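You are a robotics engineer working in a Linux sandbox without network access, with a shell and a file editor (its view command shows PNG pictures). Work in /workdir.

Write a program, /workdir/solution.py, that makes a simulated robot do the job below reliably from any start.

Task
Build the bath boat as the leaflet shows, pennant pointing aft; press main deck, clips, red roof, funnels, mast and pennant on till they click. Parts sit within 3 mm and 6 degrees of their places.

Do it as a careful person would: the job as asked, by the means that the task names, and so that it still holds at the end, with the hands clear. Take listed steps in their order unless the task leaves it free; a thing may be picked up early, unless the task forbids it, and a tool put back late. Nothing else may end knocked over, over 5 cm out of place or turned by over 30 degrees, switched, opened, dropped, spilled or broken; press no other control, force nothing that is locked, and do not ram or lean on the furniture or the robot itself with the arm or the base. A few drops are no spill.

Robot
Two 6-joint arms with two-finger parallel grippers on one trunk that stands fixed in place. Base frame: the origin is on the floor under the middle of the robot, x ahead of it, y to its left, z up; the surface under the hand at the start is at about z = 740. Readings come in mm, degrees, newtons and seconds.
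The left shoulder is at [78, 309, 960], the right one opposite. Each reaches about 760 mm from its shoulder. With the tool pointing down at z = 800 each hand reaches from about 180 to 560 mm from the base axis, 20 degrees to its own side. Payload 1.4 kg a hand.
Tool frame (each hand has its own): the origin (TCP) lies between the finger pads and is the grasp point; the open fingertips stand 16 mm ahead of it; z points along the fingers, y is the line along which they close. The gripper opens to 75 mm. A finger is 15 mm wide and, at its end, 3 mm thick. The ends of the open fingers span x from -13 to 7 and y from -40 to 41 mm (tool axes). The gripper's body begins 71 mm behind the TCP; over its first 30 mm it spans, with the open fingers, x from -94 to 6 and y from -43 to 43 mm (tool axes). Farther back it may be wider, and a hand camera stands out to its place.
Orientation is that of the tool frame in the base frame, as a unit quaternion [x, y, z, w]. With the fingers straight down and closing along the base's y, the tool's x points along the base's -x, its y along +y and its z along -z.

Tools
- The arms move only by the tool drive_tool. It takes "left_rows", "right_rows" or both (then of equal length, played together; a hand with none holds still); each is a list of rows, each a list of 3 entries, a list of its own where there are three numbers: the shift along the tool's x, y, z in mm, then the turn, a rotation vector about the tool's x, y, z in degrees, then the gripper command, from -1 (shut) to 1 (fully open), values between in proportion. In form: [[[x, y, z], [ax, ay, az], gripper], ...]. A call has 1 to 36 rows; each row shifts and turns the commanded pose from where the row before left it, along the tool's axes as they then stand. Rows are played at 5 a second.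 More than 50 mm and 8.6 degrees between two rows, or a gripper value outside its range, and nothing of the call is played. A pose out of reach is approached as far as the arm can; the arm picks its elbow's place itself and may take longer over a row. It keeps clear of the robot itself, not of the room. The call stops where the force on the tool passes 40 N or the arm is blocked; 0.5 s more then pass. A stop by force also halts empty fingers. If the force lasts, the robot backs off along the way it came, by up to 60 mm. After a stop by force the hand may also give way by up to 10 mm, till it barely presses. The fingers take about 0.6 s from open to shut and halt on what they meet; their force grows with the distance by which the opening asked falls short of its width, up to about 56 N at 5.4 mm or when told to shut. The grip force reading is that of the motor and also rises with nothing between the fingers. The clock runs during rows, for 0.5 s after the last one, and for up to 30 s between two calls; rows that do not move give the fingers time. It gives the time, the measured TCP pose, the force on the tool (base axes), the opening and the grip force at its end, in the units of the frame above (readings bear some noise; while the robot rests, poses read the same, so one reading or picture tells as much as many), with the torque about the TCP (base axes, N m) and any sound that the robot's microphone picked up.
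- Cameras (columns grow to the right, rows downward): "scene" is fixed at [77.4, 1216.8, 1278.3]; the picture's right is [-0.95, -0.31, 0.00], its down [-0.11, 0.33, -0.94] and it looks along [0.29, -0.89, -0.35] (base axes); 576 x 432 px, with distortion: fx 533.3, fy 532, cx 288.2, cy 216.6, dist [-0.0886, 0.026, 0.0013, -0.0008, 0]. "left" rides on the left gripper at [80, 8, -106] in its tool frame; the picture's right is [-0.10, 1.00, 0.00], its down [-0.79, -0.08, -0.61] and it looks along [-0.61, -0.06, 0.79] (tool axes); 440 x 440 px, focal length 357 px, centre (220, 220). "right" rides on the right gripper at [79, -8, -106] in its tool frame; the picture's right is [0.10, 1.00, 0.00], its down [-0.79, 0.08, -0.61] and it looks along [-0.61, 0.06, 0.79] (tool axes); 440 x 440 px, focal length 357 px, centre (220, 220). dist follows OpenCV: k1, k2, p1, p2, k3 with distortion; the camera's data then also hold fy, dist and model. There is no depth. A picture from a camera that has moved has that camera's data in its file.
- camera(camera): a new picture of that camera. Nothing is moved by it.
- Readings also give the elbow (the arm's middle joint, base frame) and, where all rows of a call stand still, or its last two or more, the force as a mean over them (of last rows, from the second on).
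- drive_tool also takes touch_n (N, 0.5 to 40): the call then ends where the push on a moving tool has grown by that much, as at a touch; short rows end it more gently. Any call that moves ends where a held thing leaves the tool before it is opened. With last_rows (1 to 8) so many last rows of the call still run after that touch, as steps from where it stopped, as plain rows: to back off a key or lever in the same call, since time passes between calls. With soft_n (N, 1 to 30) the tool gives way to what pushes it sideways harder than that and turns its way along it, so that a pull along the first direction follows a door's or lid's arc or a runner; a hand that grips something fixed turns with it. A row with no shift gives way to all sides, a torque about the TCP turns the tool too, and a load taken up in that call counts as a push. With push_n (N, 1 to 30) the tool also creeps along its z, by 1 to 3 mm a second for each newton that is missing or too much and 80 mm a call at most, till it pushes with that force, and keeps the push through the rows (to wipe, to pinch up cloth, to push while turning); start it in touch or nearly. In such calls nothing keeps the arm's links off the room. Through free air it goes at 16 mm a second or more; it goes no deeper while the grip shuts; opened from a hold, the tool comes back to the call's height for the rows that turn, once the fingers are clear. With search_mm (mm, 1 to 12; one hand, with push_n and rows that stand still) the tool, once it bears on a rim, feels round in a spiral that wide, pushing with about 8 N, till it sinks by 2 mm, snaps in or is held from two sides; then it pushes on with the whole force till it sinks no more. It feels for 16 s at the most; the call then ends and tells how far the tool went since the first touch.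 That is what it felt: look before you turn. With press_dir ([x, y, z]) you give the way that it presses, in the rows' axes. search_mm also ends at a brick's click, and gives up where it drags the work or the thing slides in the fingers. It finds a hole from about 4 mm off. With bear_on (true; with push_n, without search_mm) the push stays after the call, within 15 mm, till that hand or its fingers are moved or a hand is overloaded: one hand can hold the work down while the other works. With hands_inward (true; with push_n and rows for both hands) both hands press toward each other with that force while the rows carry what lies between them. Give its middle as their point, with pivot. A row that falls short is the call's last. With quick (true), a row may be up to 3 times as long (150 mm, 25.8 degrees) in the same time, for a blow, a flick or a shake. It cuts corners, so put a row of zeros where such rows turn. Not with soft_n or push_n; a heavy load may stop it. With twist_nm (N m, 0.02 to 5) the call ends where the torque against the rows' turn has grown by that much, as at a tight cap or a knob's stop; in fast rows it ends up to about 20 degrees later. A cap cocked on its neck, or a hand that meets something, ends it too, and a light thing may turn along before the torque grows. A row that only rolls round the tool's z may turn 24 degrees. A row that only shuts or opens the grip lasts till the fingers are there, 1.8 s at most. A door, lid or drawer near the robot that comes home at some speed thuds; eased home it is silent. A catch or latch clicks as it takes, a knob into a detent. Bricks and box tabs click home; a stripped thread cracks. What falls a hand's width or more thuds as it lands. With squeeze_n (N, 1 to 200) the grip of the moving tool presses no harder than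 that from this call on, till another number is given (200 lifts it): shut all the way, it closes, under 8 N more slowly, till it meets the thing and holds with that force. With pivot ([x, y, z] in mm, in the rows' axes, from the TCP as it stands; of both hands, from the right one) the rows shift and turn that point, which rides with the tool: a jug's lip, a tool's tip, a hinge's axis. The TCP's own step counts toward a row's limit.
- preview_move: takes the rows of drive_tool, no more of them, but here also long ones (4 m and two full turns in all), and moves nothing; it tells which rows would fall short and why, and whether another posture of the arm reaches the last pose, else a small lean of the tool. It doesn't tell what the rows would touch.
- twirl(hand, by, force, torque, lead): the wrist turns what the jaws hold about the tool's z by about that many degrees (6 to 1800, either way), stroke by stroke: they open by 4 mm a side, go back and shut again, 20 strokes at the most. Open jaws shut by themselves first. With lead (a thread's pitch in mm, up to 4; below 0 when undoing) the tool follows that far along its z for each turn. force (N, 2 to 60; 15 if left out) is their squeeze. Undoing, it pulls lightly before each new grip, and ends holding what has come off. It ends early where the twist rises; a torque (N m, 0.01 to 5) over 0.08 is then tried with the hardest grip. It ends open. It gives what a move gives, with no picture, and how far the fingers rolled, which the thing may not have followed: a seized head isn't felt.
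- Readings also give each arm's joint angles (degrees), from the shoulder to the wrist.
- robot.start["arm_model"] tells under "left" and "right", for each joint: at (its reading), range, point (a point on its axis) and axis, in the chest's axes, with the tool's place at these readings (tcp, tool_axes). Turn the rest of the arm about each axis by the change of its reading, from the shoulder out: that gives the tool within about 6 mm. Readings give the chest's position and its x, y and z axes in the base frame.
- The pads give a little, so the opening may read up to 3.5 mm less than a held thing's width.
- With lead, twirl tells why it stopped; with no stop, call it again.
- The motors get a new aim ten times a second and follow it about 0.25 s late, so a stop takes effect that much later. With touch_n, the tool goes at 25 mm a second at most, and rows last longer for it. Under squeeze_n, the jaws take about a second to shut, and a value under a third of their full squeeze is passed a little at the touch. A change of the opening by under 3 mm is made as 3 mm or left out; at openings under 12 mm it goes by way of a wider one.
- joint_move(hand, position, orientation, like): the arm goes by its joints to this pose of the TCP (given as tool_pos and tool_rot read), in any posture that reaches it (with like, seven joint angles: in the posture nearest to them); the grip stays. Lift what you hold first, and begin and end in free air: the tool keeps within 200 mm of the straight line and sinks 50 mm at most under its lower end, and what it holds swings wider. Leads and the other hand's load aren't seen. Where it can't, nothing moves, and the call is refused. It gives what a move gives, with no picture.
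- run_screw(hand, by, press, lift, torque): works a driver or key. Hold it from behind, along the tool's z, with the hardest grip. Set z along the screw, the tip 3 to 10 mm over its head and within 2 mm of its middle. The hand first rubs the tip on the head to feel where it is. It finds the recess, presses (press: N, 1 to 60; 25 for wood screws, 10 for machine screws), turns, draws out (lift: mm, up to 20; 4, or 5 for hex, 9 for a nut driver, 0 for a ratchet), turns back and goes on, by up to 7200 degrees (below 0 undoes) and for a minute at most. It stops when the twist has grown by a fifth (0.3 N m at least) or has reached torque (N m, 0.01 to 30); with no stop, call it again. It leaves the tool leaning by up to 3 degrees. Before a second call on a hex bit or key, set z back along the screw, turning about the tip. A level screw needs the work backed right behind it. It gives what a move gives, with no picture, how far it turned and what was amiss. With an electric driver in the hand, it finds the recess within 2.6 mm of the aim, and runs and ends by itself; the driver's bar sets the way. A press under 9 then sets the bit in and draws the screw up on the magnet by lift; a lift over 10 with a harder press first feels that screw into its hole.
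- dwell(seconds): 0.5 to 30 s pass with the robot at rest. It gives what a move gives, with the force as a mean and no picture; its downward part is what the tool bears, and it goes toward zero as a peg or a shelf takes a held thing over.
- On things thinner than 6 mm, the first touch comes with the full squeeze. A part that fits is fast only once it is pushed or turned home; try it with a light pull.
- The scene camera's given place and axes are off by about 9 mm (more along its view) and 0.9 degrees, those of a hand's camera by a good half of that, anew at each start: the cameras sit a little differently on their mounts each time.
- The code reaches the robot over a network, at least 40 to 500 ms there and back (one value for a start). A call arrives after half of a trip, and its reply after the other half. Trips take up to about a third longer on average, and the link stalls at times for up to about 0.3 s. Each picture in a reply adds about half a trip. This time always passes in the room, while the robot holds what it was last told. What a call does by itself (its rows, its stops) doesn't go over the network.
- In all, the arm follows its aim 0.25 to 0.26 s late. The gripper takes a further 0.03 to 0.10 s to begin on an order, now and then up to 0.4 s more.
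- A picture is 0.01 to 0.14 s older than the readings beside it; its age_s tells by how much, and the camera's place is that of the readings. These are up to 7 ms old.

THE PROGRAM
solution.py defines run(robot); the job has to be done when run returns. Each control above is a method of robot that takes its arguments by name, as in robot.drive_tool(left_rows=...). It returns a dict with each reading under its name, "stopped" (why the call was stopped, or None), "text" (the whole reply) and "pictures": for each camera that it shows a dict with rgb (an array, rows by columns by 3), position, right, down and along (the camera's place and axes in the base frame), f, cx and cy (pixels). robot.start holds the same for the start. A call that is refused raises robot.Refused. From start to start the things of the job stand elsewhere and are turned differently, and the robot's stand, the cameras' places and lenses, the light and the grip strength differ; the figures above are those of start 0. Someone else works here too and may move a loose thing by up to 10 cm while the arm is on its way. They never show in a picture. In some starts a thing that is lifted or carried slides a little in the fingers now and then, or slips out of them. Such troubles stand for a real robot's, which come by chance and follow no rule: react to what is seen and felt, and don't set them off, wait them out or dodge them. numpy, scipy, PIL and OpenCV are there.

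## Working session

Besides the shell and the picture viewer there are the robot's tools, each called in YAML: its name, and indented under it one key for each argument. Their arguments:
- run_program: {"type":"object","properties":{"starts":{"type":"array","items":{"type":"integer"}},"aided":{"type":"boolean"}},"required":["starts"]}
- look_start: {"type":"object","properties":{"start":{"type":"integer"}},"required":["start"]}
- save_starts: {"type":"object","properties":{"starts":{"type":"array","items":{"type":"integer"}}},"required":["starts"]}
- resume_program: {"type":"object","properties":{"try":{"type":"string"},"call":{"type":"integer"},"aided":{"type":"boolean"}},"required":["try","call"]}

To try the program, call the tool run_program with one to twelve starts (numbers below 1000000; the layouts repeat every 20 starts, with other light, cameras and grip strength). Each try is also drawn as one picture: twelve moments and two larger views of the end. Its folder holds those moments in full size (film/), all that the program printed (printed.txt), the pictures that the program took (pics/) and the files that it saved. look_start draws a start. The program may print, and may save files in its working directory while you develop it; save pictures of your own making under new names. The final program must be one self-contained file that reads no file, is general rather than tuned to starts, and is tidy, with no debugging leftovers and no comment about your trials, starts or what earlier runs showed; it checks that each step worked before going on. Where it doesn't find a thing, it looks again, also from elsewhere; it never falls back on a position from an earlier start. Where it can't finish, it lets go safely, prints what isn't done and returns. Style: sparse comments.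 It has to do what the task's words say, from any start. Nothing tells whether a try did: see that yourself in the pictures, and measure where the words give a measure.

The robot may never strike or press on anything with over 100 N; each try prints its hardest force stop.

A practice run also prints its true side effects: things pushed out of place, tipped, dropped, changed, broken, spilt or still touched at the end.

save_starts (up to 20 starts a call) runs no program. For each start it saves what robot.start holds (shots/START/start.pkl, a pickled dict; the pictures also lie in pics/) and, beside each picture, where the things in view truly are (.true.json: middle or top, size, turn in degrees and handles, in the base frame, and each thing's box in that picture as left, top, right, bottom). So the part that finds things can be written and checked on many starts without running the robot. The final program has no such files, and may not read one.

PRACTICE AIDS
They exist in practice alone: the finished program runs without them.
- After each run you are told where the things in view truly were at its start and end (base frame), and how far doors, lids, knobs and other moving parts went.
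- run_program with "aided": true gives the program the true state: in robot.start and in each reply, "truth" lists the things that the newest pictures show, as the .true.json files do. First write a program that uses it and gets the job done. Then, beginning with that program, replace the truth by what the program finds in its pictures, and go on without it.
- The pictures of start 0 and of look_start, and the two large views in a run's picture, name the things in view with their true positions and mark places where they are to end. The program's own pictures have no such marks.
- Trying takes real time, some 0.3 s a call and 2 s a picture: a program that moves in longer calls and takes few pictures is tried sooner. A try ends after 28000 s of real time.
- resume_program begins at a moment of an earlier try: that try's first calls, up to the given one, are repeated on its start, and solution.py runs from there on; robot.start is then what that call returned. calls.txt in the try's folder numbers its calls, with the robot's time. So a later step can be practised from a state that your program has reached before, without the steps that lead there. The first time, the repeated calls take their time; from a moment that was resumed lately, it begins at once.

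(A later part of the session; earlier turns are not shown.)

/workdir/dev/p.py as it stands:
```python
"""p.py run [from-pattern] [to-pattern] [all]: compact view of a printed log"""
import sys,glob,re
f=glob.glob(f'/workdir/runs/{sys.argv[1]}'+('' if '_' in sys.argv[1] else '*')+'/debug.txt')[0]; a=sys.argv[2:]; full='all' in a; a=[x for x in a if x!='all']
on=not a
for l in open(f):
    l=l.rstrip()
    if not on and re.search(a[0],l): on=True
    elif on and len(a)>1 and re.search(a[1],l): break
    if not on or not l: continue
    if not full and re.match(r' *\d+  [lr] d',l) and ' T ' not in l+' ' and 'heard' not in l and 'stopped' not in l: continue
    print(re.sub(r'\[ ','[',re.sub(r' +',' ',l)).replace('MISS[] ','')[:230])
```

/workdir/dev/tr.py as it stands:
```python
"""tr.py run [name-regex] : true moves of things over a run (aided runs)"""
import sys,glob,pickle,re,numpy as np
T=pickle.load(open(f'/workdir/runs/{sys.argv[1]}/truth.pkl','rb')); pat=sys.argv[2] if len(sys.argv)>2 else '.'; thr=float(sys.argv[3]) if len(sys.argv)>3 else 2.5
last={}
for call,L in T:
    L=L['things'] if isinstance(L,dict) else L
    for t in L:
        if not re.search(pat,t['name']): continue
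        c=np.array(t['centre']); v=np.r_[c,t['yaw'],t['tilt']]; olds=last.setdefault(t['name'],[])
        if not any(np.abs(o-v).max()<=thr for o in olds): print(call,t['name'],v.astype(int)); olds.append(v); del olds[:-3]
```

run_program:
  starts: [0,1,2,3,4,5,6,7]
  aided: true

```text
start 0: the program ran to its end; ended at 712 s after 587 calls; force stops 0; side effects: bb crown1 is still touched; picture: runs/016_start0/film.png
truly, at the start (base frame, mm): boat hull middle [522.0, 53.0, 762.0], turned -91.0 degrees; ballast weight middle [423.0, 450.0, 755.0], turned -90.0 degrees; clockwork motor middle [423.0, 365.0, 757.0], turned -90.0 degrees; paddle wheel middle [450.0, 272.0, 775.0], turned -90.0 degrees; saloon cabin middle [500.0, 450.0, 760.0], turned -90.0 degrees; sun deck middle [645.0, -170.0, 757.0], turned -90.0 degrees; wheelhouse middle [645.0, -265.0, 758.0], turned -90.0 degrees; life ring middle [570.0, -340.0, 749.0], turned -90.0 degrees; funnel crown middle [495.0, -150.0, 752.0], turned -90.0 degrees; funnel crown middle [495.0, -210.0, 752.0], turned -90.0 degrees; blue sailor middle [423.0, -330.0, 767.0], turned -90.0 degrees; green sailor middle [423.0, -160.0, 767.0], turned -90.0 degrees; orange sailor middle [423.0, -245.0, 767.0], turned -90.0 degrees; boat deck middle [627.0, 363.0, 755.0], turned -90.0 degrees; axle clip middle [530.0, 385.0, 756.0], turned -90.0 degrees; axle clip middle [530.0, 325.0, 756.0], turned -90.0 degrees
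truly, at the end (base frame, mm): boat hull middle [337.0, 42.0, 762.0], turned -92.0 degrees; paddle wheel middle [341.0, 168.0, 770.0], turned -92.0 degrees; saloon cabin middle [338.0, 53.0, 794.0], turned -92.0 degrees; sun deck middle [338.0, 53.0, 816.0], turned -92.0 degrees; wheelhouse middle [337.0, 33.0, 829.0], turned -93.0 degrees; life ring middle [339.0, 76.0, 820.0], turned -81.0 degrees; funnel crown middle [495.0, -150.0, 752.0], turned -90.0 degrees; funnel crown middle [291.0, -375.0, 916.0], turned -143.0 degrees; blue sailor middle [312.0, 118.0, 801.0], turned -92.0 degrees; green sailor middle [367.0, 117.0, 801.0], turned -92.0 degrees; orange sailor middle [333.0, -45.0, 801.0], turned -91.0 degrees; boat deck middle [336.0, 21.0, 785.0], turned -92.0 degrees; axle clip middle [382.0, 167.0, 784.0], turned -92.0 degrees; axle clip middle [302.0, 171.0, 784.0], turned -93.0 degrees; wheelhouse roof middle [336.0, 33.0, 844.0], turned -93.0 degrees; funnel middle [333.0, -21.0, 793.0], turned -84.0 degrees
61 slip motor [-1.2 -0.2  1.  -0.3  3.1 -0.4]
191 NO CLICK deck
407 off roof [-0.9  1.8 -1.4 -1.4 -0.1 -0.8]
454 off green sailor [ 1.2 -1.2 -1.7  0.7  0.5 -0.3]
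475 off blue sailor [ 2.6  1.5 -1.8 -0.5 -0.1  0.3]
543 NO CLICK port funnel
554 the boat is not where it was
556 the boat is not where it was
558 the boat is not where it was
560 the boat is not where it was
568 the funnel slipped out of the fingers
568 there is no way to grip the pennant
568 there is no way to grip the pennant
568 there is no way to grip the pennant
580 the boat is not where it was
582 the boat is not where it was
584 the boat is not where it was
586 the boat is not where it was
named 17 calls 587 looks 157 real 19:59:09 934 cpu 98

start 1: the program ran to its end; ended at 754 s after 567 calls; force stops 0; side effects: none; picture: runs/016_start1/film.png
truly, at the start (base frame, mm): boat hull middle [532.0, 59.0, 762.0], turned -88.0 degrees; ballast weight middle [423.0, 450.0, 755.0], turned -90.0 degrees; clockwork motor middle [423.0, 365.0, 757.0], turned -90.0 degrees; paddle wheel middle [450.0, 272.0, 775.0], turned -90.0 degrees; saloon cabin middle [500.0, 450.0, 760.0], turned -90.0 degrees; sun deck middle [645.0, -170.0, 757.0], turned -90.0 degrees; wheelhouse middle [645.0, -265.0, 758.0], turned -90.0 degrees; life ring middle [570.0, -340.0, 749.0], turned -90.0 degrees; funnel crown middle [495.0, -150.0, 752.0], turned -90.0 degrees; funnel crown middle [495.0, -210.0, 752.0], turned -90.0 degrees; blue sailor middle [423.0, -330.0, 767.0], turned -90.0 degrees; green sailor middle [423.0, -160.0, 767.0], turned -90.0 degrees; orange sailor middle [423.0, -245.0, 767.0], turned -90.0 degrees; boat deck middle [627.0, 363.0, 755.0], turned -90.0 degrees; axle clip middle [530.0, 385.0, 756.0], turned -90.0 degrees; axle clip middle [530.0, 325.0, 756.0], turned -90.0 degrees
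truly, at the end (base frame, mm): boat hull middle [339.0, 27.0, 762.0], turned -89.0 degrees; paddle wheel middle [336.0, 154.0, 770.0], turned -89.0 degrees; saloon cabin middle [338.0, 37.0, 794.0], turned -89.0 degrees; sun deck middle [338.0, 38.0, 816.0], turned -89.0 degrees; wheelhouse middle [338.0, 18.0, 829.0], turned -90.0 degrees; life ring middle [338.0, 60.0, 820.0], turned -91.0 degrees; funnel crown middle [312.0, -28.0, 842.0], turned -91.0 degrees; funnel crown middle [368.0, -27.0, 842.0], turned -61.0 degrees; blue sailor middle [309.0, 103.0, 801.0], turned -97.0 degrees; green sailor middle [365.0, 104.0, 801.0], turned -96.0 degrees; orange sailor middle [340.0, -59.0, 801.0], turned -89.0 degrees; boat deck middle [339.0, 6.0, 785.0], turned -89.0 degrees; axle clip middle [296.0, 154.0, 784.0], turned -89.0 degrees; axle clip middle [376.0, 156.0, 784.0], turned -89.0 degrees; wheelhouse roof middle [338.0, 18.0, 843.0], turned -90.0 degrees; funnel middle [368.0, -27.0, 812.0], turned -48.0 degrees
272 off sun deck [ 1.9  0.8  1.9  0.1 -0.1  0.1]
310 slip wheelhouse [ 0.6  0.   0.  -0.7 -2.5 -0.4]
420 off blue sailor [ 2.   1.2 -0.  -1.2  0.5 -0.1]
named 21 calls 567 looks 162 real 19:59:09 999 cpu 98

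start 2: the program ran to its end; ended at 538 s after 416 calls; force stops 2, the hardest at 47 N; side effects: bb funnel0 is still touched; picture: runs/016_start2/film.png
truly, at the start (base frame, mm): boat hull middle [567.0, 56.0, 762.0], turned -96.0 degrees; ballast weight middle [423.0, 450.0, 755.0], turned -90.0 degrees; clockwork motor middle [423.0, 365.0, 757.0], turned -90.0 degrees; paddle wheel middle [450.0, 272.0, 775.0], turned -90.0 degrees; saloon cabin middle [500.0, 450.0, 760.0], turned -90.0 degrees; sun deck middle [645.0, -170.0, 757.0], turned -90.0 degrees; wheelhouse middle [645.0, -265.0, 758.0], turned -90.0 degrees; life ring middle [570.0, -340.0, 749.0], turned -90.0 degrees; funnel crown middle [495.0, -150.0, 752.0], turned -90.0 degrees; funnel crown middle [495.0, -210.0, 752.0], turned -90.0 degrees; green sailor middle [423.0, -160.0, 767.0], turned -90.0 degrees; orange sailor middle [423.0, -245.0, 767.0], turned -90.0 degrees; boat deck middle [627.0, 363.0, 755.0], turned -90.0 degrees; axle clip middle [530.0, 385.0, 756.0], turned -90.0 degrees; axle clip middle [530.0, 325.0, 756.0], turned -90.0 degrees; wheelhouse roof middle [645.0, -340.0, 751.0], turned -90.0 degrees
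truly, at the end (base frame, mm): boat hull middle [342.0, 103.0, 762.0], turned -93.0 degrees; paddle wheel middle [337.0, 238.0, 776.0], turned -37.0 degrees; saloon cabin middle [500.0, 450.0, 760.0], turned -90.0 degrees; sun deck middle [645.0, -170.0, 757.0], turned -90.0 degrees; wheelhouse middle [645.0, -265.0, 758.0], turned -90.0 degrees; life ring middle [570.0, -340.0, 749.0], turned -90.0 degrees; funnel crown middle [495.0, -150.0, 752.0], turned -90.0 degrees; funnel crown middle [495.0, -210.0, 752.0], turned -90.0 degrees; blue sailor middle [314.0, 149.0, 804.0], turned -97.0 degrees; green sailor middle [378.0, 151.0, 803.0], turned -89.0 degrees; boat deck middle [341.0, 82.0, 787.0], turned -93.0 degrees; axle clip middle [305.0, 196.0, 791.0], turned -83.0 degrees; axle clip middle [386.0, 207.0, 792.0], turned -92.0 degrees; wheelhouse roof middle [645.0, -340.0, 751.0], turned -90.0 degrees; funnel middle [305.0, -369.0, 919.0], turned -104.0 degrees; funnel middle [570.0, -210.0, 778.0], turned -90.0 degrees
61 the boat is not where it was
63 slip motor [-0.9 -0.   0.6  0.   3.1 -0.1]
63 the boat is not where it was
65 the boat is not where it was
67 the boat is not where it was
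80 the boat is not where it was
82 the boat is not where it was
84 the boat is not where it was
86 moved ['hull 0[ 14.9  31.6   0.4]']
116 off ballast [-2.3  2.6  2.7 -1.3 -5.4  5. ]
131 moved ['funnel 16[ 19.  -10.7   0.2]']
162 NO CLICK deck
162 off deck [-6.2 -0.5  2.4 -0.7  1.8  1.4]
165 the motor slipped out of the fingers
179 stop stopped in row 1 (left hand): the force on the too
179 the wheel slipped out of the fingers
181 moved ['wheel 4[12.2 20.  -0. ]']
183 the wheel is not where it was
187 the wheel is not where it was
204 the boat is not where it was
269 NO CLICK port clip
269 off port clip [ 0.2  3.5  2.2  1.3 -1.1  0.4]
282 moved ['motor 1[-15.7 -53.   -0. ]']
299 stop stopped in row 2 (left hand): the force on the too
299 the clip slipped out of the fingers
named 6 calls 416 looks 124 real 19:59:08 765 cpu 109

start 3: the program ran to its end; ended at 556 s after 445 calls; force stops 0; side effects: none; picture: runs/016_start3/film.png
truly, at the start (base frame, mm): boat hull middle [534.0, 57.0, 762.0], turned -90.0 degrees; ballast weight middle [423.0, 450.0, 755.0], turned -90.0 degrees; clockwork motor middle [423.0, 365.0, 757.0], turned -90.0 degrees; paddle wheel middle [450.0, 272.0, 775.0], turned -90.0 degrees; saloon cabin middle [500.0, 450.0, 760.0], turned -90.0 degrees; sun deck middle [645.0, -170.0, 757.0], turned -90.0 degrees; wheelhouse middle [645.0, -265.0, 758.0], turned -90.0 degrees; life ring middle [570.0, -340.0, 749.0], turned -90.0 degrees; funnel crown middle [495.0, -150.0, 752.0], turned -90.0 degrees; funnel crown middle [495.0, -210.0, 752.0], turned -90.0 degrees; blue sailor middle [423.0, -330.0, 767.0], turned -90.0 degrees; green sailor middle [423.0, -160.0, 767.0], turned -90.0 degrees; orange sailor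 middle [423.0, -245.0, 767.0], turned -90.0 degrees; boat deck middle [627.0, 363.0, 755.0], turned -90.0 degrees; axle clip middle [530.0, 385.0, 756.0], turned -90.0 degrees; axle clip middle [530.0, 325.0, 756.0], turned -90.0 degrees
truly, at the end (base frame, mm): boat hull middle [333.0, 9.0, 762.0], turned -90.0 degrees; ballast weight middle [423.0, 450.0, 755.0], turned -90.0 degrees; paddle wheel middle [333.0, 136.0, 770.0], turned -90.0 degrees; saloon cabin middle [332.0, 19.0, 794.0], turned -90.0 degrees; sun deck middle [332.0, 18.0, 816.0], turned -90.0 degrees; wheelhouse middle [645.0, -265.0, 758.0], turned -90.0 degrees; life ring middle [332.0, 40.0, 820.0], turned -89.0 degrees; funnel crown middle [305.0, -46.0, 842.0], turned -83.0 degrees; funnel crown middle [361.0, -45.0, 842.0], turned -92.0 degrees; blue sailor middle [304.0, 85.0, 801.0], turned -92.0 degrees; green sailor middle [362.0, 86.0, 801.0], turned -88.0 degrees; orange sailor middle [332.0, -78.0, 801.0], turned -89.0 degrees; boat deck middle [333.0, -12.0, 785.0], turned -90.0 degrees; axle clip middle [373.0, 136.0, 784.0], turned -90.0 degrees; axle clip middle [530.0, 325.0, 756.0], turned -90.0 degrees; wheelhouse roof middle [645.0, -340.0, 751.0], turned -90.0 degrees
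73 there is no way to grip the ballast
73 there is no way to grip the ballast
73 there is no way to grip the ballast
73 there is no way to grip the ballast
101 moved ['clip 5[  39.6  542.3    0. ]']
147 there is no way to grip the starboard clip
147 there is no way to grip the starboard clip
147 there is no way to grip the starboard clip
147 there is no way to grip the starboard clip
207 moved ['clip 6[-114.2  680.7    0. ]']
221 there is no way to grip the wheelhouse
221 there is no way to grip the wheelhouse
221 there is no way to grip the wheelhouse
221 there is no way to grip the wheelhouse
407 slip crown [-0.6  0.  -1.6  0.2  2.6  0. ]
named 17 calls 445 looks 131 real 19:59:27 662 cpu 81

start 4: the program ran to its end; ended at 438 s after 259 calls; force stops 0; side effects: bb mast is still touched; picture: runs/016_start4/film.png
truly, at the start (base frame, mm): boat hull middle [525.0, 50.0, 762.0], turned -91.0 degrees; ballast weight middle [423.0, 450.0, 755.0], turned -90.0 degrees; clockwork motor middle [423.0, 365.0, 757.0], turned -90.0 degrees; paddle wheel middle [450.0, 272.0, 775.0], turned -90.0 degrees; saloon cabin middle [500.0, 450.0, 760.0], turned -90.0 degrees; sun deck middle [645.0, -170.0, 757.0], turned -90.0 degrees; wheelhouse middle [645.0, -265.0, 758.0], turned -90.0 degrees; life ring middle [570.0, -340.0, 749.0], turned -90.0 degrees; funnel crown middle [495.0, -150.0, 752.0], turned -90.0 degrees; funnel crown middle [495.0, -210.0, 752.0], turned -90.0 degrees; blue sailor middle [423.0, -330.0, 767.0], turned -90.0 degrees; green sailor middle [423.0, -160.0, 767.0], turned -90.0 degrees; orange sailor middle [423.0, -245.0, 767.0], turned -90.0 degrees; boat deck middle [627.0, 363.0, 755.0], turned -90.0 degrees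; axle clip middle [530.0, 385.0, 756.0], turned -90.0 degrees; axle clip middle [530.0, 325.0, 756.0], turned -90.0 degrees
truly, at the end (base frame, mm): boat hull middle [530.0, 439.0, 784.0], turned -167.0 degrees; saloon cabin middle [414.0, 492.0, 760.0], turned -120.0 degrees; sun deck middle [645.0, -170.0, 757.0], turned -90.0 degrees; wheelhouse middle [645.0, -265.0, 758.0], turned -90.0 degrees; life ring middle [570.0, -340.0, 749.0], turned -90.0 degrees; funnel crown middle [495.0, -150.0, 752.0], turned -90.0 degrees; funnel crown middle [495.0, -210.0, 752.0], turned -90.0 degrees; blue sailor middle [256.0, 20.0, 751.0], turned -29.0 degrees; green sailor middle [343.0, 55.0, 751.0], turned -21.0 degrees; orange sailor middle [326.0, -68.0, 762.0], turned -94.0 degrees; boat deck middle [511.0, 438.0, 808.0], turned -167.0 degrees; axle clip middle [504.0, 352.0, 756.0], turned -98.0 degrees; wheelhouse roof middle [645.0, -340.0, 751.0], turned -90.0 degrees; funnel middle [570.0, -150.0, 778.0], turned -90.0 degrees; funnel middle [570.0, -210.0, 778.0], turned -90.0 degrees; mast middle [296.0, -376.0, 908.0], turned -92.0 degrees
36 the hull is not where it was
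48 moved ['hull 0[-87.5  28.6   0.4]']
113 moved ['clip 5[ 0.2  8.6 -0. ]']
121 moved ['clip 5[-13.6  10.1   0.1]']
156 there is no way to grip the port clip
156 there is no way to grip the port clip
156 there is no way to grip the port clip
156 there is no way to grip the port clip
167 the right arm does not get to its goal
167 there is no way to grip the starboard clip
167 there is no way to grip the starboard clip
167 there is no way to grip the starboard clip
174 the left arm does not get to its goal
177 moved ['cabin 7[-76.   45.5   0.3]']
177 the cabin is not where it was
177 there is no way to grip the cabin
177 there is no way to grip the cabin
190 the boat is not where it was
192 the boat is not where it was
194 the boat is not where it was
196 the boat is not where it was
201 slip orange sailor [-1.7  0.3  1.9 -0.1  8.6 -0.1]
207 the boat is not where it was
209 moved ['clip 5[  22.7  491.9    0.5]']
209 the boat is not where it was
named 5 calls 259 looks 85 real 19:59:09 522 cpu 95

start 5: the program ran to its end; ended at 667 s after 535 calls; force stops 0; side effects: none; picture: runs/016_start5/film.png
truly, at the start (base frame, mm): boat hull middle [515.0, 51.0, 762.0], turned -92.0 degrees; ballast weight middle [423.0, 450.0, 755.0], turned -90.0 degrees; clockwork motor middle [423.0, 365.0, 757.0], turned -90.0 degrees; paddle wheel middle [450.0, 272.0, 775.0], turned -90.0 degrees; saloon cabin middle [500.0, 450.0, 760.0], turned -90.0 degrees; sun deck middle [645.0, -170.0, 757.0], turned -90.0 degrees; wheelhouse middle [645.0, -265.0, 758.0], turned -90.0 degrees; life ring middle [570.0, -340.0, 749.0], turned -90.0 degrees; funnel crown middle [495.0, -150.0, 752.0], turned -90.0 degrees; funnel crown middle [495.0, -210.0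, 752.0], turned -90.0 degrees; blue sailor middle [423.0, -330.0, 767.0], turned -90.0 degrees; green sailor middle [423.0, -160.0, 767.0], turned -90.0 degrees; orange sailor middle [423.0, -245.0, 767.0], turned -90.0 degrees; boat deck middle [627.0, 363.0, 755.0], turned -90.0 degrees; axle clip middle [530.0, 385.0, 756.0], turned -90.0 degrees; axle clip middle [530.0, 325.0, 756.0], turned -90.0 degrees
truly, at the end (base frame, mm): boat hull middle [332.0, 16.0, 762.0], turned -90.0 degrees; paddle wheel middle [332.0, 144.0, 770.0], turned -90.0 degrees; saloon cabin middle [332.0, 27.0, 794.0], turned -89.0 degrees; sun deck middle [332.0, 28.0, 816.0], turned -89.0 degrees; wheelhouse middle [332.0, 8.0, 829.0], turned -89.0 degrees; life ring middle [332.0, 49.0, 820.0], turned -91.0 degrees; funnel crown middle [304.0, -39.0, 842.0], turned -100.0 degrees; funnel crown middle [360.0, -38.0, 842.0], turned -90.0 degrees; blue sailor middle [303.0, 93.0, 801.0], turned -91.0 degrees; green sailor middle [360.0, 93.0, 801.0], turned -87.0 degrees; orange sailor middle [332.0, -70.0, 801.0], turned -93.0 degrees; boat deck middle [332.0, -5.0, 785.0], turned -90.0 degrees; axle clip middle [291.0, 144.0, 784.0], turned -90.0 degrees; axle clip middle [371.0, 144.0, 784.0], turned -90.0 degrees; wheelhouse roof middle [332.0, 8.0, 843.0], turned -89.0 degrees; funnel middle [360.0, -38.0, 812.0], turned -80.0 degrees
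47 moved ['clip 5[ 45.2   2.5   0. ]']
365 off green sailor [ 1.  -0.2 -1.9  0.2  0.8  0. ]
388 off blue sailor [ 2.   1.1 -0.5 -0.5 -0.2 -0.4]
499 slip crown [ 0.4  0.1 -1.   0.2  2.3  0. ]
named 21 calls 535 looks 160 real 19:59:27 855 cpu 98

start 6: the program ran to its end; ended at 699 s after 520 calls; force stops 0; side effects: none; picture: runs/016_start6/film.png
truly, at the start (base frame, mm): boat hull middle [512.0, 48.0, 762.0], turned -91.0 degrees; clockwork motor middle [429.0, 361.0, 757.0], turned -89.0 degrees; paddle wheel middle [457.0, 269.0, 775.0], turned -89.0 degrees; saloon cabin middle [505.0, 447.0, 760.0], turned -89.0 degrees; sun deck middle [658.0, -171.0, 757.0], turned -89.0 degrees; wheelhouse middle [659.0, -266.0, 758.0], turned -89.0 degrees; life ring middle [585.0, -342.0, 749.0], turned -89.0 degrees; funnel crown middle [508.0, -153.0, 752.0], turned -89.0 degrees; funnel crown middle [509.0, -213.0, 752.0], turned -89.0 degrees; blue sailor middle [438.0, -334.0, 767.0], turned -89.0 degrees; green sailor middle [436.0, -164.0, 767.0], turned -89.0 degrees; orange sailor middle [437.0, -249.0, 767.0], turned -89.0 degrees; boat deck middle [633.0, 362.0, 755.0], turned -89.0 degrees; axle clip middle [536.0, 382.0, 756.0], turned -89.0 degrees; axle clip middle [537.0, 322.0, 756.0], turned -89.0 degrees; wheelhouse roof middle [660.0, -341.0, 751.0], turned -89.0 degrees
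truly, at the end (base frame, mm): boat hull middle [333.0, 18.0, 762.0], turned -90.0 degrees; ballast weight middle [428.0, 446.0, 755.0], turned -89.0 degrees; paddle wheel middle [335.0, 146.0, 770.0], turned -90.0 degrees; saloon cabin middle [334.0, 28.0, 794.0], turned -91.0 degrees; sun deck middle [334.0, 28.0, 816.0], turned -91.0 degrees; life ring middle [334.0, 50.0, 820.0], turned -90.0 degrees; funnel crown middle [361.0, -37.0, 842.0], turned -57.0 degrees; blue sailor middle [306.0, 96.0, 801.0], turned -89.0 degrees; green sailor middle [362.0, 95.0, 801.0], turned -87.0 degrees; boat deck middle [333.0, -3.0, 785.0], turned -91.0 degrees; axle clip middle [374.0, 145.0, 784.0], turned -90.0 degrees; axle clip middle [537.0, 322.0, 756.0], turned -89.0 degrees; wheelhouse roof middle [334.0, 8.0, 843.0], turned -91.0 degrees; deck tray middle [541.0, 362.0, 763.0], turned -89.0 degrees; funnel tray middle [549.0, -248.0, 747.0], turned -89.0 degrees
54 slip motor [-1.1 -0.1  1.3 -0.4  3.3  0.2]
66 there is no way to grip the ballast
66 there is no way to grip the ballast
66 there is no way to grip the ballast
66 there is no way to grip the ballast
151 there is no way to grip the starboard clip
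151 there is no way to grip the starboard clip
151 there is no way to grip the starboard clip
151 there is no way to grip the starboard clip
176 off cabin [ 1.7  0.6 -1.7  0.5 -0.5 -0.2]
233 moved ['wheelhouse 10[-26.4   1.9  -0. ]']
330 off green sailor [ 2.5 -0.8 -1.4  0.2 -0.3  0.2]
342 moved ['clip 6[-87.  482.2  -0.1]']
413 moved ['ballast 2[-287.8  556.2    0.3]']
465 NO CLICK pennant
named 19 calls 520 looks 146 real 19:59:26 864 cpu 91

start 7: the program ran to its end; ended at 835 s after 478 calls; force stops 0; side effects: none; picture: runs/016_start7/film.png
truly, at the start (base frame, mm): boat hull middle [527.0, 59.0, 762.0], turned -89.0 degrees; ballast weight middle [429.0, 446.0, 755.0], turned -91.0 degrees; clockwork motor middle [427.0, 361.0, 757.0], turned -91.0 degrees; paddle wheel middle [453.0, 268.0, 775.0], turned -91.0 degrees; saloon cabin middle [506.0, 444.0, 760.0], turned -91.0 degrees; sun deck middle [641.0, -178.0, 757.0], turned -91.0 degrees; wheelhouse middle [639.0, -273.0, 758.0], turned -91.0 degrees; life ring middle [563.0, -347.0, 749.0], turned -91.0 degrees; funnel crown middle [491.0, -156.0, 752.0], turned -91.0 degrees; funnel crown middle [490.0, -216.0, 752.0], turned -91.0 degrees; blue sailor middle [416.0, -335.0, 767.0], turned -91.0 degrees; green sailor middle [419.0, -164.0, 767.0], turned -91.0 degrees; orange sailor middle [418.0, -250.0, 767.0], turned -91.0 degrees; boat deck middle [632.0, 356.0, 755.0], turned -91.0 degrees; axle clip middle [535.0, 379.0, 756.0], turned -91.0 degrees; axle clip middle [534.0, 319.0, 756.0], turned -91.0 degrees
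truly, at the end (base frame, mm): boat hull middle [331.0, 17.0, 762.0], turned -90.0 degrees; ballast weight middle [429.0, 446.0, 755.0], turned -91.0 degrees; paddle wheel middle [330.0, 144.0, 770.0], turned -90.0 degrees; saloon cabin middle [331.0, 28.0, 794.0], turned -90.0 degrees; sun deck middle [331.0, 29.0, 816.0], turned -90.0 degrees; wheelhouse middle [639.0, -273.0, 758.0], turned -91.0 degrees; life ring middle [331.0, 50.0, 820.0], turned -90.0 degrees; funnel crown middle [303.0, -37.0, 842.0], turned -85.0 degrees; funnel crown middle [359.0, -37.0, 842.0], turned -95.0 degrees; blue sailor middle [302.0, 94.0, 801.0], turned -91.0 degrees; green sailor middle [359.0, 94.0, 801.0], turned -93.0 degrees; orange sailor middle [330.0, -69.0, 801.0], turned -94.0 degrees; boat deck middle [331.0, -4.0, 785.0], turned -90.0 degrees; axle clip middle [290.0, 145.0, 784.0], turned -90.0 degrees; wheelhouse roof middle [638.0, -348.0, 751.0], turned -91.0 degrees; funnel middle [359.0, -37.0, 812.0], turned -86.0 degrees
66 there is no way to grip the ballast
66 there is no way to grip the ballast
66 there is no way to grip the ballast
66 there is no way to grip the ballast
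248 there is no way to grip the wheelhouse
248 there is no way to grip the wheelhouse
248 there is no way to grip the wheelhouse
248 there is no way to grip the wheelhouse
named 18 calls 478 looks 138 real 19:59:27 958 cpu 83
```

View /workdir/runs/016_start1/film.png

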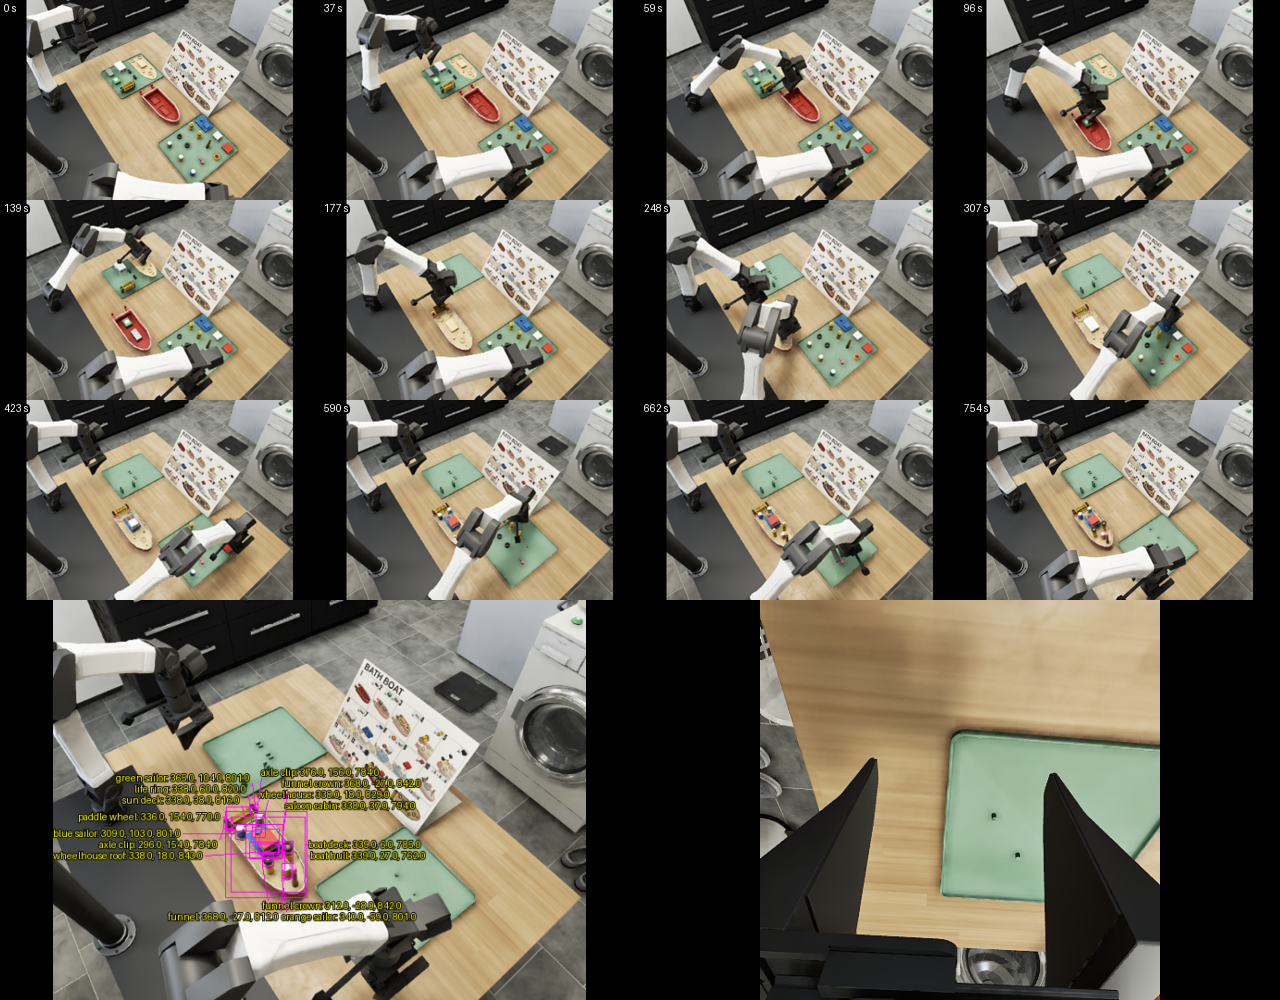

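```bash
cd /workdir; python3 dev/p.py 016_start0 '== deck' '== wheel'; python3 dev/p.py 016_start0 '== port funnel' '== pennant' | head -60; python3 dev/tr.py 016_start0 hull
```

```text
===== deck call 100 t 127.0
 grasp deck 3 left yaw 0 pitch 30 spin 0 at [-32. 0. 8.] gap 5.5 thing [633.2 365.8 744.5] -89.7 tilt 0 0.0s
 102 LOOK#33 l deck:66 0.3s
 105 LOOK#34 l deck:71 clip:92 0.3s
 109 LOOK#35 l deck:65 slip[0.1 -0.1 0.1 0.1 0. -0.1] 0.2s
 111 LOOK#36 l deck:68 hull:51 balla:54 funne:91 wheel:89 crown:88 slip[0. 0. 0. -0.1 0.1 -0. ] rel [-5.1 -1.9 23.2 -0.1 0.6 -0.3] 0.5s
 113 LOOK#37 l deck:70 hull:54 funne:89 wheel:87 crown:88 slip[0. 0. -0. -0. 0.1 -0. ] rel [-0.6 0. 13.4 0.1 0. 0.1] 0.5s
 118 l d[0.2 0.3 -2.8] e[0.2 0.3 5.1] F[-1 1 0] o67.3 T rel [-0.1 0.3 8. 0. 0.1 -0. ]
 120 LOOK#38 l deck:70 hull:53 funne:92 wheel:80 crown:88 slip[0. 0. -0. -0. 0. -0.] rel [-0.5 -1.1 13.6 0. 0.1 0.1] 0.5s
 125 l d[-0.7 0.5 -3.8] e[-0.7 0.5 4.7] F[0 0 -1] o67.3 T rel [-0.4 -0.3 7.6 -0.2 0.3 0.2]
 127 LOOK#39 l deck:69 hull:54 funne:91 wheel:83 crown:89 slip[0. 0. -0. -0. 0. -0.] rel [0.3 -1.2 15.2 -0.3 0.2 0. ] 0.5s
 132 l d[0.4 -0.3 -3.2] e[0.4 -0.3 4.6] F[-1 1 0] o67.3 T rel [-0.6 0.4 7.6 -0.3 0. 0.2]
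 134 LOOK#40 l deck:70 hull:56 balla:65 funne:91 wheel:81 crown:88 slip[0. 0. -0. -0. -0. -0.] rel [0.5 1. 15. 0.1 -0. 0.1] 0.6s
 138 l d[-0.8 -0.3 -3.8] e[-0.8 -0.3 5.3] F[0 0 0] o67.3 T rel [1.1 -0.2 8.3 -0. -0.1 0.1]
 140 LOOK#41 l deck:69 hull:56 balla:62 funne:93 wheel:81 crown:87 slip[-0. 0. 0. -0. -0.1 -0. ] rel [1.1 -0.1 16.4 0.1 0. 0. ] 0.5s
 146 l d[0.1 -0.2 -2.4] e[0.1 -0.2 6.1] F[0 0 0] o67.3 T rel [0.5 -1.1 9. 0. -0. -0.1]
 148 LOOK#42 l deck:70 hull:53 funne:92 wheel:79 crown:85 slip[-0. 0. 0. 0. -0. 0.] rel [-0.6 -1.6 15.4 0.1 0. 0. ] 0.5s
 153 l d[-0.2 -0.6 -3.4] e[-0.2 -0.6 4.2] F[-1 2 0] o67.3 T rel [-0. 1. 7.2 0.1 -0.1 -0. ]
 155 LOOK#43 l deck:70 hull:55 funne:94 wheel:80 crown:87 slip[0. 0. -0. -0. 0.1 0. ] rel [-0. 1.1 14.5 0.2 0. -0.1] 0.5s
 161 l d[-0.1 -0.8 -3.3] e[-0.1 -0.8 4.4] F[0 2 0] o67.3 T rel [0.6 -0.4 7.4 -0.3 0.1 -0.3]
 163 LOOK#44 l deck:70 hull:53 funne:91 wheel:86 crown:88 slip[0. 0. 0. -0. -0. -0.] rel [1.1 -1.3 15.2 0. -0.3 -0.4] 0.6s
 169 l d[0.3 -0.4 -1.9] e[0.3 -0.4 6. ] F[0 0 0] o67.3 T rel [-0.7 0.3 9. 0.3 -0.5 -0.2]
 171 LOOK#45 l deck:70 hull:53 funne:92 wheel:82 crown:85 slip[-0. 0. -0. 0. -0.1 -0. ] rel [-0.5 -1.7 15.3 -0.3 0. -0.2] 0.5s
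 176 l d[-0.4 -0.2 -5.2] e[-0.4 -0.2 3.3] F[1 0 1] o67.3 T rel [0.5 0.8 6.2 -0.3 0.1 -0.2]
 177 l d[-0. 0.1 0. ] e[-0.4 -0.1 9.3] F[0 1 0] o67.3 T rel [0.4 0.8 6.2 -0.3 0.1 -0.2]
 178 LOOK#46 l deck:61 hull:66 funne:92 wheel:82 crown:86 slip[-0. -0. 0. 0. -0. 0.] rel [0.4 0.7 6. -0.3 0.1 -0.1] 0.5s
 179 l d[-0. 0. -0.1] e[-0.5 0.1 12. ] F[-2 0 0] o67.3 T rel [0.4 0.7 5.9 -0.3 0.1 -0.1]
 180 l d[-0.1 0. 0. ] e[-0.6 0.1 15. ] F[0 0 0] o67.3 T rel [0.4 0.6 5.9 -0.3 0.1 -0.1]
 181 l d[-0. 0.1 -0.1] e[-0.6 0.2 17.9] F[0 -1 1] o67.3 T rel [0.3 0.6 5.8 -0.3 0.1 -0.1]
 182 l d[0. 0. 0.] e[-0.6 0.2 20.9] F[0 1 1] o67.3 T rel [0.3 0.6 5.8 -0.3 0.1 -0.1]
 183 l d[0.7 0.1 -0.8] e[0.1 0.2 23.2] F[-2 4 1] o67.3 T rel [0.1 1.4 5. -0.3 0.2 0.1]
 184 l d[-0.4 -0.1 -0.2] e[-0.3 0.1 26. ] F[1 0 -1] o67.3 T rel [0.2 1. 4.8 -0.3 0.2 0.1]
 185 l d[0. 0. 0.] e[-0.3 0.1 29. ] F[0 -1 -1] o67.3 T rel [0.2 1. 4.8 -0.3 0.2 0.1]
 186 l d[-0. 0.1 0. ] e[-0.3 0.2 32. ] F[0 -1 -1] o67.3 T rel [0.1 1. 4.8 -0.3 0.2 0.1]
 187 l d[0.7 -1.7 25.6] e[0.4 -1.5 31. ] F[1 -2 -2] o67.3 T rel [2. 1.6 30.5 -0.2 -0. -0. ]
 188 l d[1. -0.3 1.3] e F[0 1 0] o75.1 T
 191 LOOK#47 l hull:88 deck:74 sun:78 green:66 funne:82 funne:84 wheel:80 crown:92 crown:85 0.3s
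 PLACED deck [0.3 0. 0.8 0.1 0.3 0.3] click False hull [327.2 17.2 740.5] -90.0
===== port funnel call 506 t 601.4
 grasp funnel 16 right yaw 71 pitch 30 spin 0 at [0. 0. 24.] gap 5.7 thing [580.5 -147.9 744.6] -93.8 tilt 0 0.6s
 508 LOOK#134 r funne:79 funne:76 crown:82 0.2s
 511 LOOK#135 r funne:64 funne:66 crown:77 0.2s
 519 LOOK#136 r funne:68 funne:67 crown:78 slip[-0. 0.2 -0.1 -0.3 0.3 0.2] 0.2s
 521 LOOK#137 r funne:65 hull:86 deck:43 mast:61 orang:58 wheel:55 blue:54 slip[0. 0.1 -0. -0.1 0. 0.1] rel [-1.4 -3.4 32.8 0.3 -0.1 -0.3] 0.9s
 523 LOOK#138 r funne:61 hull:86 mast:61 orang:58 wheel:61 blue:62 slip[0. 0. 0. 0. 0.2 0. ] rel [-0.6 -0.5 14.2 0.1 -0.5 0. ] 0.8s
 528 r d[-0.2 0.6 -3.7] e[-0.2 0.6 4. ] F[-2 -4 14] o19.1 T rel [-0.5 -0.3 9. 0.1 -0.4 0.1]
 529 r d[5.9 6.9 -1.4] e[5.7 7.4 10.6] F[-3 -4 19] o19.1 T rel [-9.1 6.1 8. 1.2 1.9 0.4]
 530 LOOK#139 r funne:55 hull:50 roof:54 blue:51 MISS['mast 15'] slip[0. 0. -0. 0. 0. 0.] rel [-2.2 2.4 8.1 1.4 2.9 -0.5] 1.3s
 531 r d[-0.6 0.2 -2.6] e[5.2 7.7 11.4] F[-5 -8 26] o19.1 T rel [-2.5 1.6 5.6 1. 3.1 -0.7]
 532 r d[5.3 6.7 1. ] e[10.4 14.4 15.4] F[-3 -5 24] o19.1 T rel [-10.4 7.7 7.1 2.4 4.8 -0.4]
 533 r d[-0.6 -0.4 -1.9] e[9.8 14. 16.5] F[-4 -6 26] o19.1 T rel [-10.1 7.1 5.2 2.4 4.8 -0.4]
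 534 r d[-0.5 -0.6 -2. ] e[9.4 13.4 17.4] F[-4 -7 28] o19.1 T rel [-9.4 6.6 3.1 2.3 4.7 -0.4]
 535 r d[4.6 6.2 -0.7] e[14. 19.6 19.7] F[-5 -6 26] o19.1 T rel [-16.8 11.7 2.9 3.2 6.3 -0.1]
 536 r d[-0.5 -0.5 -1.1] e[13.5 19.1 21.6] F[-6 -8 31] o19.1 T rel [-16.4 11.2 1.8 3.2 6.5 -0.1]
 537 r d[4.5 6.2 -1.3] e[18. 25.3 23.4] F[-5 -6 28] o19.1 T rel [-23.5 16.4 1.1 4.3 7.9 0. ]
 538 r d[1.8 2.8 -1.1] e[19.8 28.1 25.3] F[-5 -6 28] o19.1 T rel [-26.8 18.5 0.2 4.8 8.4 0.1]
 539 r d[-6.8 -13. 10.2] e[13.1 15.1 9. ] F[1 0 3] o19.1 T rel [-11. 10.8 9.3 3.2 4.6 -0.1]
 540 r d[-5.9 -7. -4.4] e F[1 1 3] o33.9 T
 543 LOOK#140 r MISS['funnel 16'] 1.3s
 PLACED port funnel [-0. -0. -0. 0. 0. 0.] click False hull [332.2 24.7 742.1] -90.7
===== starboard funnel call 543 t 646.8
 grasp funnel 17 right yaw 52 pitch 25 spin 0 at [0. 0. 24.] gap 6.3 thing [580.8 -208.5 744.6] -82.8 tilt 0 0.3s
 545 LOOK#141 r funne:68 crown:70 crown:83 0.2s
 548 LOOK#142 r funne:70 crown:70 crown:84 0.2s
 552 LOOK#143 r funne:62 crown:53 crown:64 slip[-0.3 0.1 -0.1 0.3 -0.1 -0.2] 0.2s
 554 LOOK#144 r funne:54 MISS['deck 3', 'clip 6', 'mast 15', 'orange sailor 12', 'blue sailor 14', 'funnel 16'] slip[0. 0. -0. -0. 0.1 0. ] rel [-0.4 -0.1 35.6 -0.4 0. 0.1] 1.5s
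!!!!! 554 the boat is not where it was
===== starboard funnel call 554 t 663.9
 556 LOOK#145 r funne:56 MISS['deck 3', 'clip 6', 'mast 15', 'orange sailor 12', 'blue sailor 14', 'funnel 16'] slip[0. 0. -0. -0. 0.1 0. ] rel [0.3 0.1 28.4 -0.1 0.1 -0.2] 1.3s
!!!!! 556 the boat is not where it was
===== starboard funnel call 556 t 666.7
 558 LOOK#146 r funne:57 MISS['deck 3', 'clip 6', 'mast 15', 'orange sailor 12', 'blue sailor 14', 'hull 0', 'funnel 16'] slip[0. 0. -0. -0. 0. 0.] rel [0.6 0. 28.4 -0.3 0. -0.1] 1.3s
!!!!! 558 the boat is not where it was
===== starboard funnel call 558 t 669.4
 560 LOOK#147 r funne:57 MISS['deck 3', 'clip 6', 'mast 15', 'orange sailor 12', 'blue sailor 14', 'hull 0', 'funnel 16'] slip[-0. 0. -0. -0. -0.1 0. ] rel [1. -1.9 27.4 0.2 -0.2 -0.1] 1.4s
!!!!! 560 the boat is not where it was
3 boat hull [522  53 762 -91   0]
48 boat hull [319  16 762 -90   0]
209 boat hull [319  19 768 -90   4]
407 boat hull [322  20 762 -91   0]
530 boat hull [326  29 762 -91   0]
543 boat hull [337  42 762 -92   0]
```

```bash
cd /workdir; ls runs/016_start0 | head -30 | tr '\n' ' '; sed -n '176,180p' runs/016_start0/calls.txt | cut -c1-400; for s in 0 1 2 3 4 5 6 7; do grep -h 'grasp deck' runs/016_start$s/debug.txt; done; python3 dev/p.py 016_start4 'grasp hull' '== cabin' all | cut -c1-200 | awk 'NR<16 || NR>95' | head -90
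```

```text
calls.txt ck_100.pkl ck_191.pkl ck_214.pkl ck_244.pkl ck_269.pkl ck_293.pkl ck_325.pkl ck_347.pkl ck_375.pkl ck_407.pkl ck_428.pkl ck_454.pkl ck_475.pkl ck_48.pkl ck_506.pkl ck_543.pkl ck_554.pkl ck_556.pkl ck_558.pkl ck_560.pkl ck_568.pkl ck_580.pkl ck_582.pkl ck_584.pkl ck_75.pkl debug.txt film film.png log.pkl 176 202.6 s drive_tool
177 204.0 s drive_tool
178 204.0 s camera
179 205.3 s drive_tool
180 206.7 s drive_tool
   grasp deck 3 left yaw 0 pitch 30 spin 0 at [-32.   0.   8.] gap 5.5 thing [ 633.2  365.8  744.5] -89.7 tilt 0 0.0s
   grasp deck 3 left yaw 0 pitch 30 spin 0 at [-32.   0.   8.] gap 5.5 thing [ 627.   361.7  744.4] -89.9 tilt 0 0.0s
   grasp deck 3 left yaw -2 pitch 30 spin 0 at [-32.   0.   8.] gap 4.8 thing [ 635.3  366.7  744. ] -91.6 tilt 1 0.0s
   grasp deck 3 left yaw 0 pitch 30 spin 0 at [-32.   0.   8.] gap 5.5 thing [ 620.1  367.5  744.4] -89.9 tilt 0 0.0s
   grasp deck 3 left yaw 0 pitch 30 spin 0 at [-32.   0.   8.] gap 5.3 thing [ 627.8  362.7  744.2] -89.9 tilt 0 0.0s
   grasp deck 3 left yaw 0 pitch 25 spin 0 at [-32.   0.   8.] gap 5.6 thing [ 619.7  362.7  744.1] -89.7 tilt 0 0.0s
   grasp deck 3 left yaw 1 pitch 30 spin 0 at [-32.   0.   8.] gap 5.2 thing [ 628.2  367.   744.2] -88.9 tilt 0 0.0s
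   grasp deck 3 left yaw -1 pitch 30 spin 0 at [-32.   0.   8.] gap 5.8 thing [ 632.8  353.9  744.7] -91.3 tilt 0 0.0s
 grasp hull 0 left yaw -1 pitch 15 spin 0 at [-98.6 0. 33. ] gap 26.8 thing [525.7 49.2 739.8] -91.3 tilt 0 0.0s
 35 l d[33.9 49.7 -52.3] e[0.3 -2.1 2.6] F[0 0 2] o75.1
 36 LOOK#15 l deck:91 MISS['hull 0'] 1.0s
!!!!! 36 the hull is not where it was
 37 l d[-40.4 -73.8 46.4] e[-1.2 0.3 -3.5] F[-1 0 -1] o75.1
 38 LOOK#16 l sun:98 funne:90 mast:91 roof:85 clip:43 MISS['hull 0'] 0.9s
 39 l d[10.6 69.9 9.1] e[0.1 0.3 1.4] F[7 -3 0] o75.1
 40 LOOK#17 l deck:95 sun:94 MISS['hull 0'] 0.8s
 41 l d[-194.7 230.8 40.5] e[0.5 -0.8 0.8] F[3 1 2] o75.1
 42 r d[178. 319.8 -43.2] e[-3. 3.1 2.2] F[-6 -4 -1] o75.1
 43 LOOK#18 r deck:88 sun:96 funne:93 funne:94 MISS['hull 0'] 0.8s
 44 r d[-178.8 -325.1 44. ] e[-1.1 -2.3 0.5] F[4 0 0] o75.1
 45 l d[241.2 -296.7 -53.7] e[-0.9 -1.8 1.3] F[-8 4 -2] o75.1
 46 LOOK#19 l sun:95 funne:91 wheel:94 MISS['hull 0'] 0.3s
 47 l d[-122.1 -7. 11. ] e[0.7 0.9 -1.2] F[7 -3 0] o75.1
 119 l d[-0.7 -0.1 -7.5] e[-0.7 -0.1 1. ] F[1 -1 0] o67.3 T rel [-0. -0.4 3.9 -0.1 0.3 -0. ]
 120 l d[1.9 -1.7 -3. ] e[1.2 -1.8 3.9] F[-2 4 9] o67.3 T rel [1.8 1.8 1.1 0.3 0. 0.1]
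 121 LOOK#43 l deck:68 hull:81 wheel:38 clip:57 slip[-0. -0. 0. 0. 0.1 0. ] rel [1.2 0.6 0.4 -0. 0.4 0.5] FOUND['wheelhouse 10'] MOVED['clip 5[-13.6 10.1 0.1]'] 0.6s
 122 l d[0.5 0.4 -0.7] e[1.8 -1.3 6.1] F[-3 2 16] o67.3 T rel [0.8 1.1 -0.3 0.1 0.4 0.4]
 123 l d[0.6 0.4 -1.2] e[2.4 -0.9 7.9] F[-6 6 21] o67.3 T rel [0.3 1.7 -1.6 -0. 0.5 0.5] {'heard': 'snap'}
 124 l d[0.5 -0.4 1.6] e[2.9 -1.3 1. ] F[-2 2 2] o67.3 T rel [0.8 2.3 0.1 0.1 0.4 0.6]
 125 l d[0.1 -0.5 0.4] e F[-1 1 0] o75.1 T
 126 l d[1. -0.7 45.4] e[1. -0.7 0.4] F[0 -1 -1] o75.1
 127 l d[-0. 0. -0.1] e F[1 -1 -1] o75.1
 128 LOOK#44 l hull:87 deck:72 sun:89 funne:95 wheel:53 clip:51 0.4s
 PLACED deck [0.6 -0.1 -0.4 -0.3 0.2 0.3] click True hull [327.1 19. 740.8] -90.9
===== wheel call 128 t 193.3
 grasp wheel 4 left yaw 1 pitch 10 spin 0 at [0. 0. 10.] gap 15.9 thing [450.7 272.2 774.1] -89.9 tilt 14 0.0s
 129 l d[129.9 250.8 2.7] e[2.9 0.1 1.1] F[-2 0 0] o75.1
 130 LOOK#45 l wheel:78 crown:44 0.2s
 131 l d[-4.2 -2. -21.8] e[-0.9 -0.5 0.2] F[-4 0 0] o17.1
 132 l d[-0.3 0. -24.9] e[-1.2 -0.5 0.3] F[1 1 2] o17.1
 133 LOOK#46 l wheel:76 MISS['crown 20'] 0.3s
 134 l d[-0.1 0.2 -1. ] e[-1.1 -0.6 0.1] F[1 0 1] o17.1
 135 l d[-0. 0.5 -0.4] e[-0.7 0.1 -0.4] F[-2 0 2] o17.1
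 136 l d[0.2 -0.3 -0. ] e[-0.5 -0.4 -0.3] F[-3 -1 2] o17.1
 137 l d[0.1 0.7 0.1] e[-0.6 0.4 -0.2] F[-2 0 2] o17.1
 138 l d[2.3 0.7 -0.6] e F[-2 -2 0] o1.7
 139 l d[-0.6 -0.7 28.7] e[-0.6 -0.7 -1.3] F[0 0 -2] o1.7
 140 LOOK#47 l wheel:82 crown:39 slip[-1.9 -0. 0.1 0.4 -0.5 -0.2] FOUND['crown 20'] 0.2s
 141 l d[-124.4 -130.3 2.9] e[-0.8 0.8 0.6] F[1 0 3] o1.7 rel [-0.5 -0.6 35.7 0.4 -0.1 0.2]
 142 LOOK#48 l wheel:81 hull:77 deck:69 sun:93 crown:49 slip[-0. 0. 0.1 0.1 0.1 -0. ] rel [-1.1 -1.6 35.6 0.3 -0.2 0.1] 0.4s
 143 l d[2.1 -0.3 -15.7] e[0.4 1.2 -1.2] F[-4 2 0] o1.7 rel [-1.1 0.3 19.8 -0.4 0.1 0.2]
 144 LOOK#49 l wheel:83 hull:73 deck:67 crown:77 slip[-0. -0. 0. 0.1 -0.1 -0. ] rel [-0.4 0.2 20. -0.3 -0.1 0.1] 0.3s
 145 l d[0.1 -0.1 -1.4] e[0.3 0.2 -0.8] F[1 0 1] o1.7 rel [-0.3 0.3 18.6 -0.3 -0.1 0.1]
 146 l d[0.1 -0.8 0.1] e[0.3 -0.5 -0.3] F[2 -1 0] o1.7 rel [0.5 0.5 18.7 -0.2 -0.1 0.1]
 147 l d[0. 0.1 -0.2] e[0.3 -0.2 -0.5] F[0 0 0] o1.7 rel [0.4 0.5 18.5 -0.2 -0.1 0.1]
 148 l d[-0.4 0.3 1.1] e[-0.1 0. 0.6] F[2 -1 -1] o1.7 rel [0.2 0.1 19.6 -0.2 -0.1 0.1]
 149 l d[-0.2 0.2 -7.5] e[-0.2 0.2 1.1] F[0 -1 1] o1.7 T rel [-0.1 -0.1 12.1 -0.2 -0.1 0.1]
 150 l d[0.5 -0.2 -12. ] e[0.3 -0. 3.1] F[-4 1 10] o1.7 T rel [-0. 0.4 0.1 -0.2 0.1 0.1]
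 151 LOOK#50 l wheel:81 hull:68 deck:67 slip[0. 0. -0. 0. 0. -0.] rel [0. 0.8 0.4 -0. -0.1 0.2] 0.3s
 152 l d[0.3 0. 0.4] e[1.3 -0.2 1.4] F[1 0 4] o1.7 T rel [0. 1.1 0.8 -0. -0.2 0.2]
 153 l d[0.1 -0.1 0.3] e F[0 -1 0] o16.5 T
 154 l d[-0.1 0.8 44.3] e[-0.1 0.8 -0.7] F[0 0 -2] o16.5
 155 l d[0.2 -0.2 0.5] e F[2 -2 -1] o75.1
 156 LOOK#51 l hull:72 deck:68 wheel:83 0.4s
 PLACED wheel [0.6 0.2 0.2 -0.1 14.5 0. ] click False hull [328.5 18.7 740.8] -90.9
===== port clip call 156 t 227.5
 grasp NONE clip 5 [478.5 -139. 746.9]
!!!!! 156 there is no way to grip the port clip
===== port clip call 156 t 227.5
 grasp NONE clip 5 [478.5 -139. 746.9]
!!!!! 156 there is no way to grip the port clip
===== port clip call 156 t 227.5
 grasp NONE clip 5 [478.5 -139. 746.9]
!!!!! 156 there is no way to grip the port clip
===== port clip call 156 t 227.5
 grasp NONE clip 5 [478.5 -139. 746.9]
!!!!! 156 there is no way to grip the port clip
===== starboard clip call 156 t 227.5
 grasp clip 5 right yaw -88 pitch 10 spin 0 at [0. 0. 10.] gap 1.0 thing [478.5 -139. 746.9] -178.4 tilt 0 0.1s
 157 l d[-5.5 -214.8 -5.5] e[-2.9 -0.4 -0.8] F[-5 5 1] o75.1
 158 LOOK#52 l hull:72 deck:78 sun:94 funne:94 funne:94 orang:61 MISS['clip 5'] 0.6s
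 159 l d[4.4 -0.8 -26.1] e[1.5 -1.6 2.7] F[-1 0 1] o0.0
 160 l d[-0.5 1.9 -3.7] e[0.6 0.8 -0.4] F[4 -6 -1] o0.0
 161 l d[-1.8 -1.1 -9.3] e[-0.7 -0.7 7.7] F[2 -2 14] o0.0 T
 162 r d[136.2 126.5 -70. ] e[-43.8 -114. 42.8] F[-3 -1 0] o75.1
 163 r d[0. 0. 0.] e F[-2 -1 0] o75.1
 164 r d[0. 0. 0.] e[-43.8 -114. 42.8] F[-2 0 -1] o75.1
 165 r d[0.1 -0. -0. ] e F[-3 0 -1] o75.1
 166 r d[0. 0. 0.] e[-43.7 -114. 42.8] F[-2 -1 0] o75.1
 167 r d[0. 0. 0.] e F[-2 0 0] o75.1
!!!!! 167 the right arm does not get to its goal
===== starboard clip call 167 t 248.6
 grasp NONE clip 6 [490.6 -215.7 747. ]
!!!!! 167 there is no way to grip the starboard clip
===== starboard clip call 167 t 248.6
 grasp NONE clip 6 [490.6 -215.7 747. ]
!!!!! 167 there is no way to grip the starboard clip
===== starboard clip call 167 t 248.6
```

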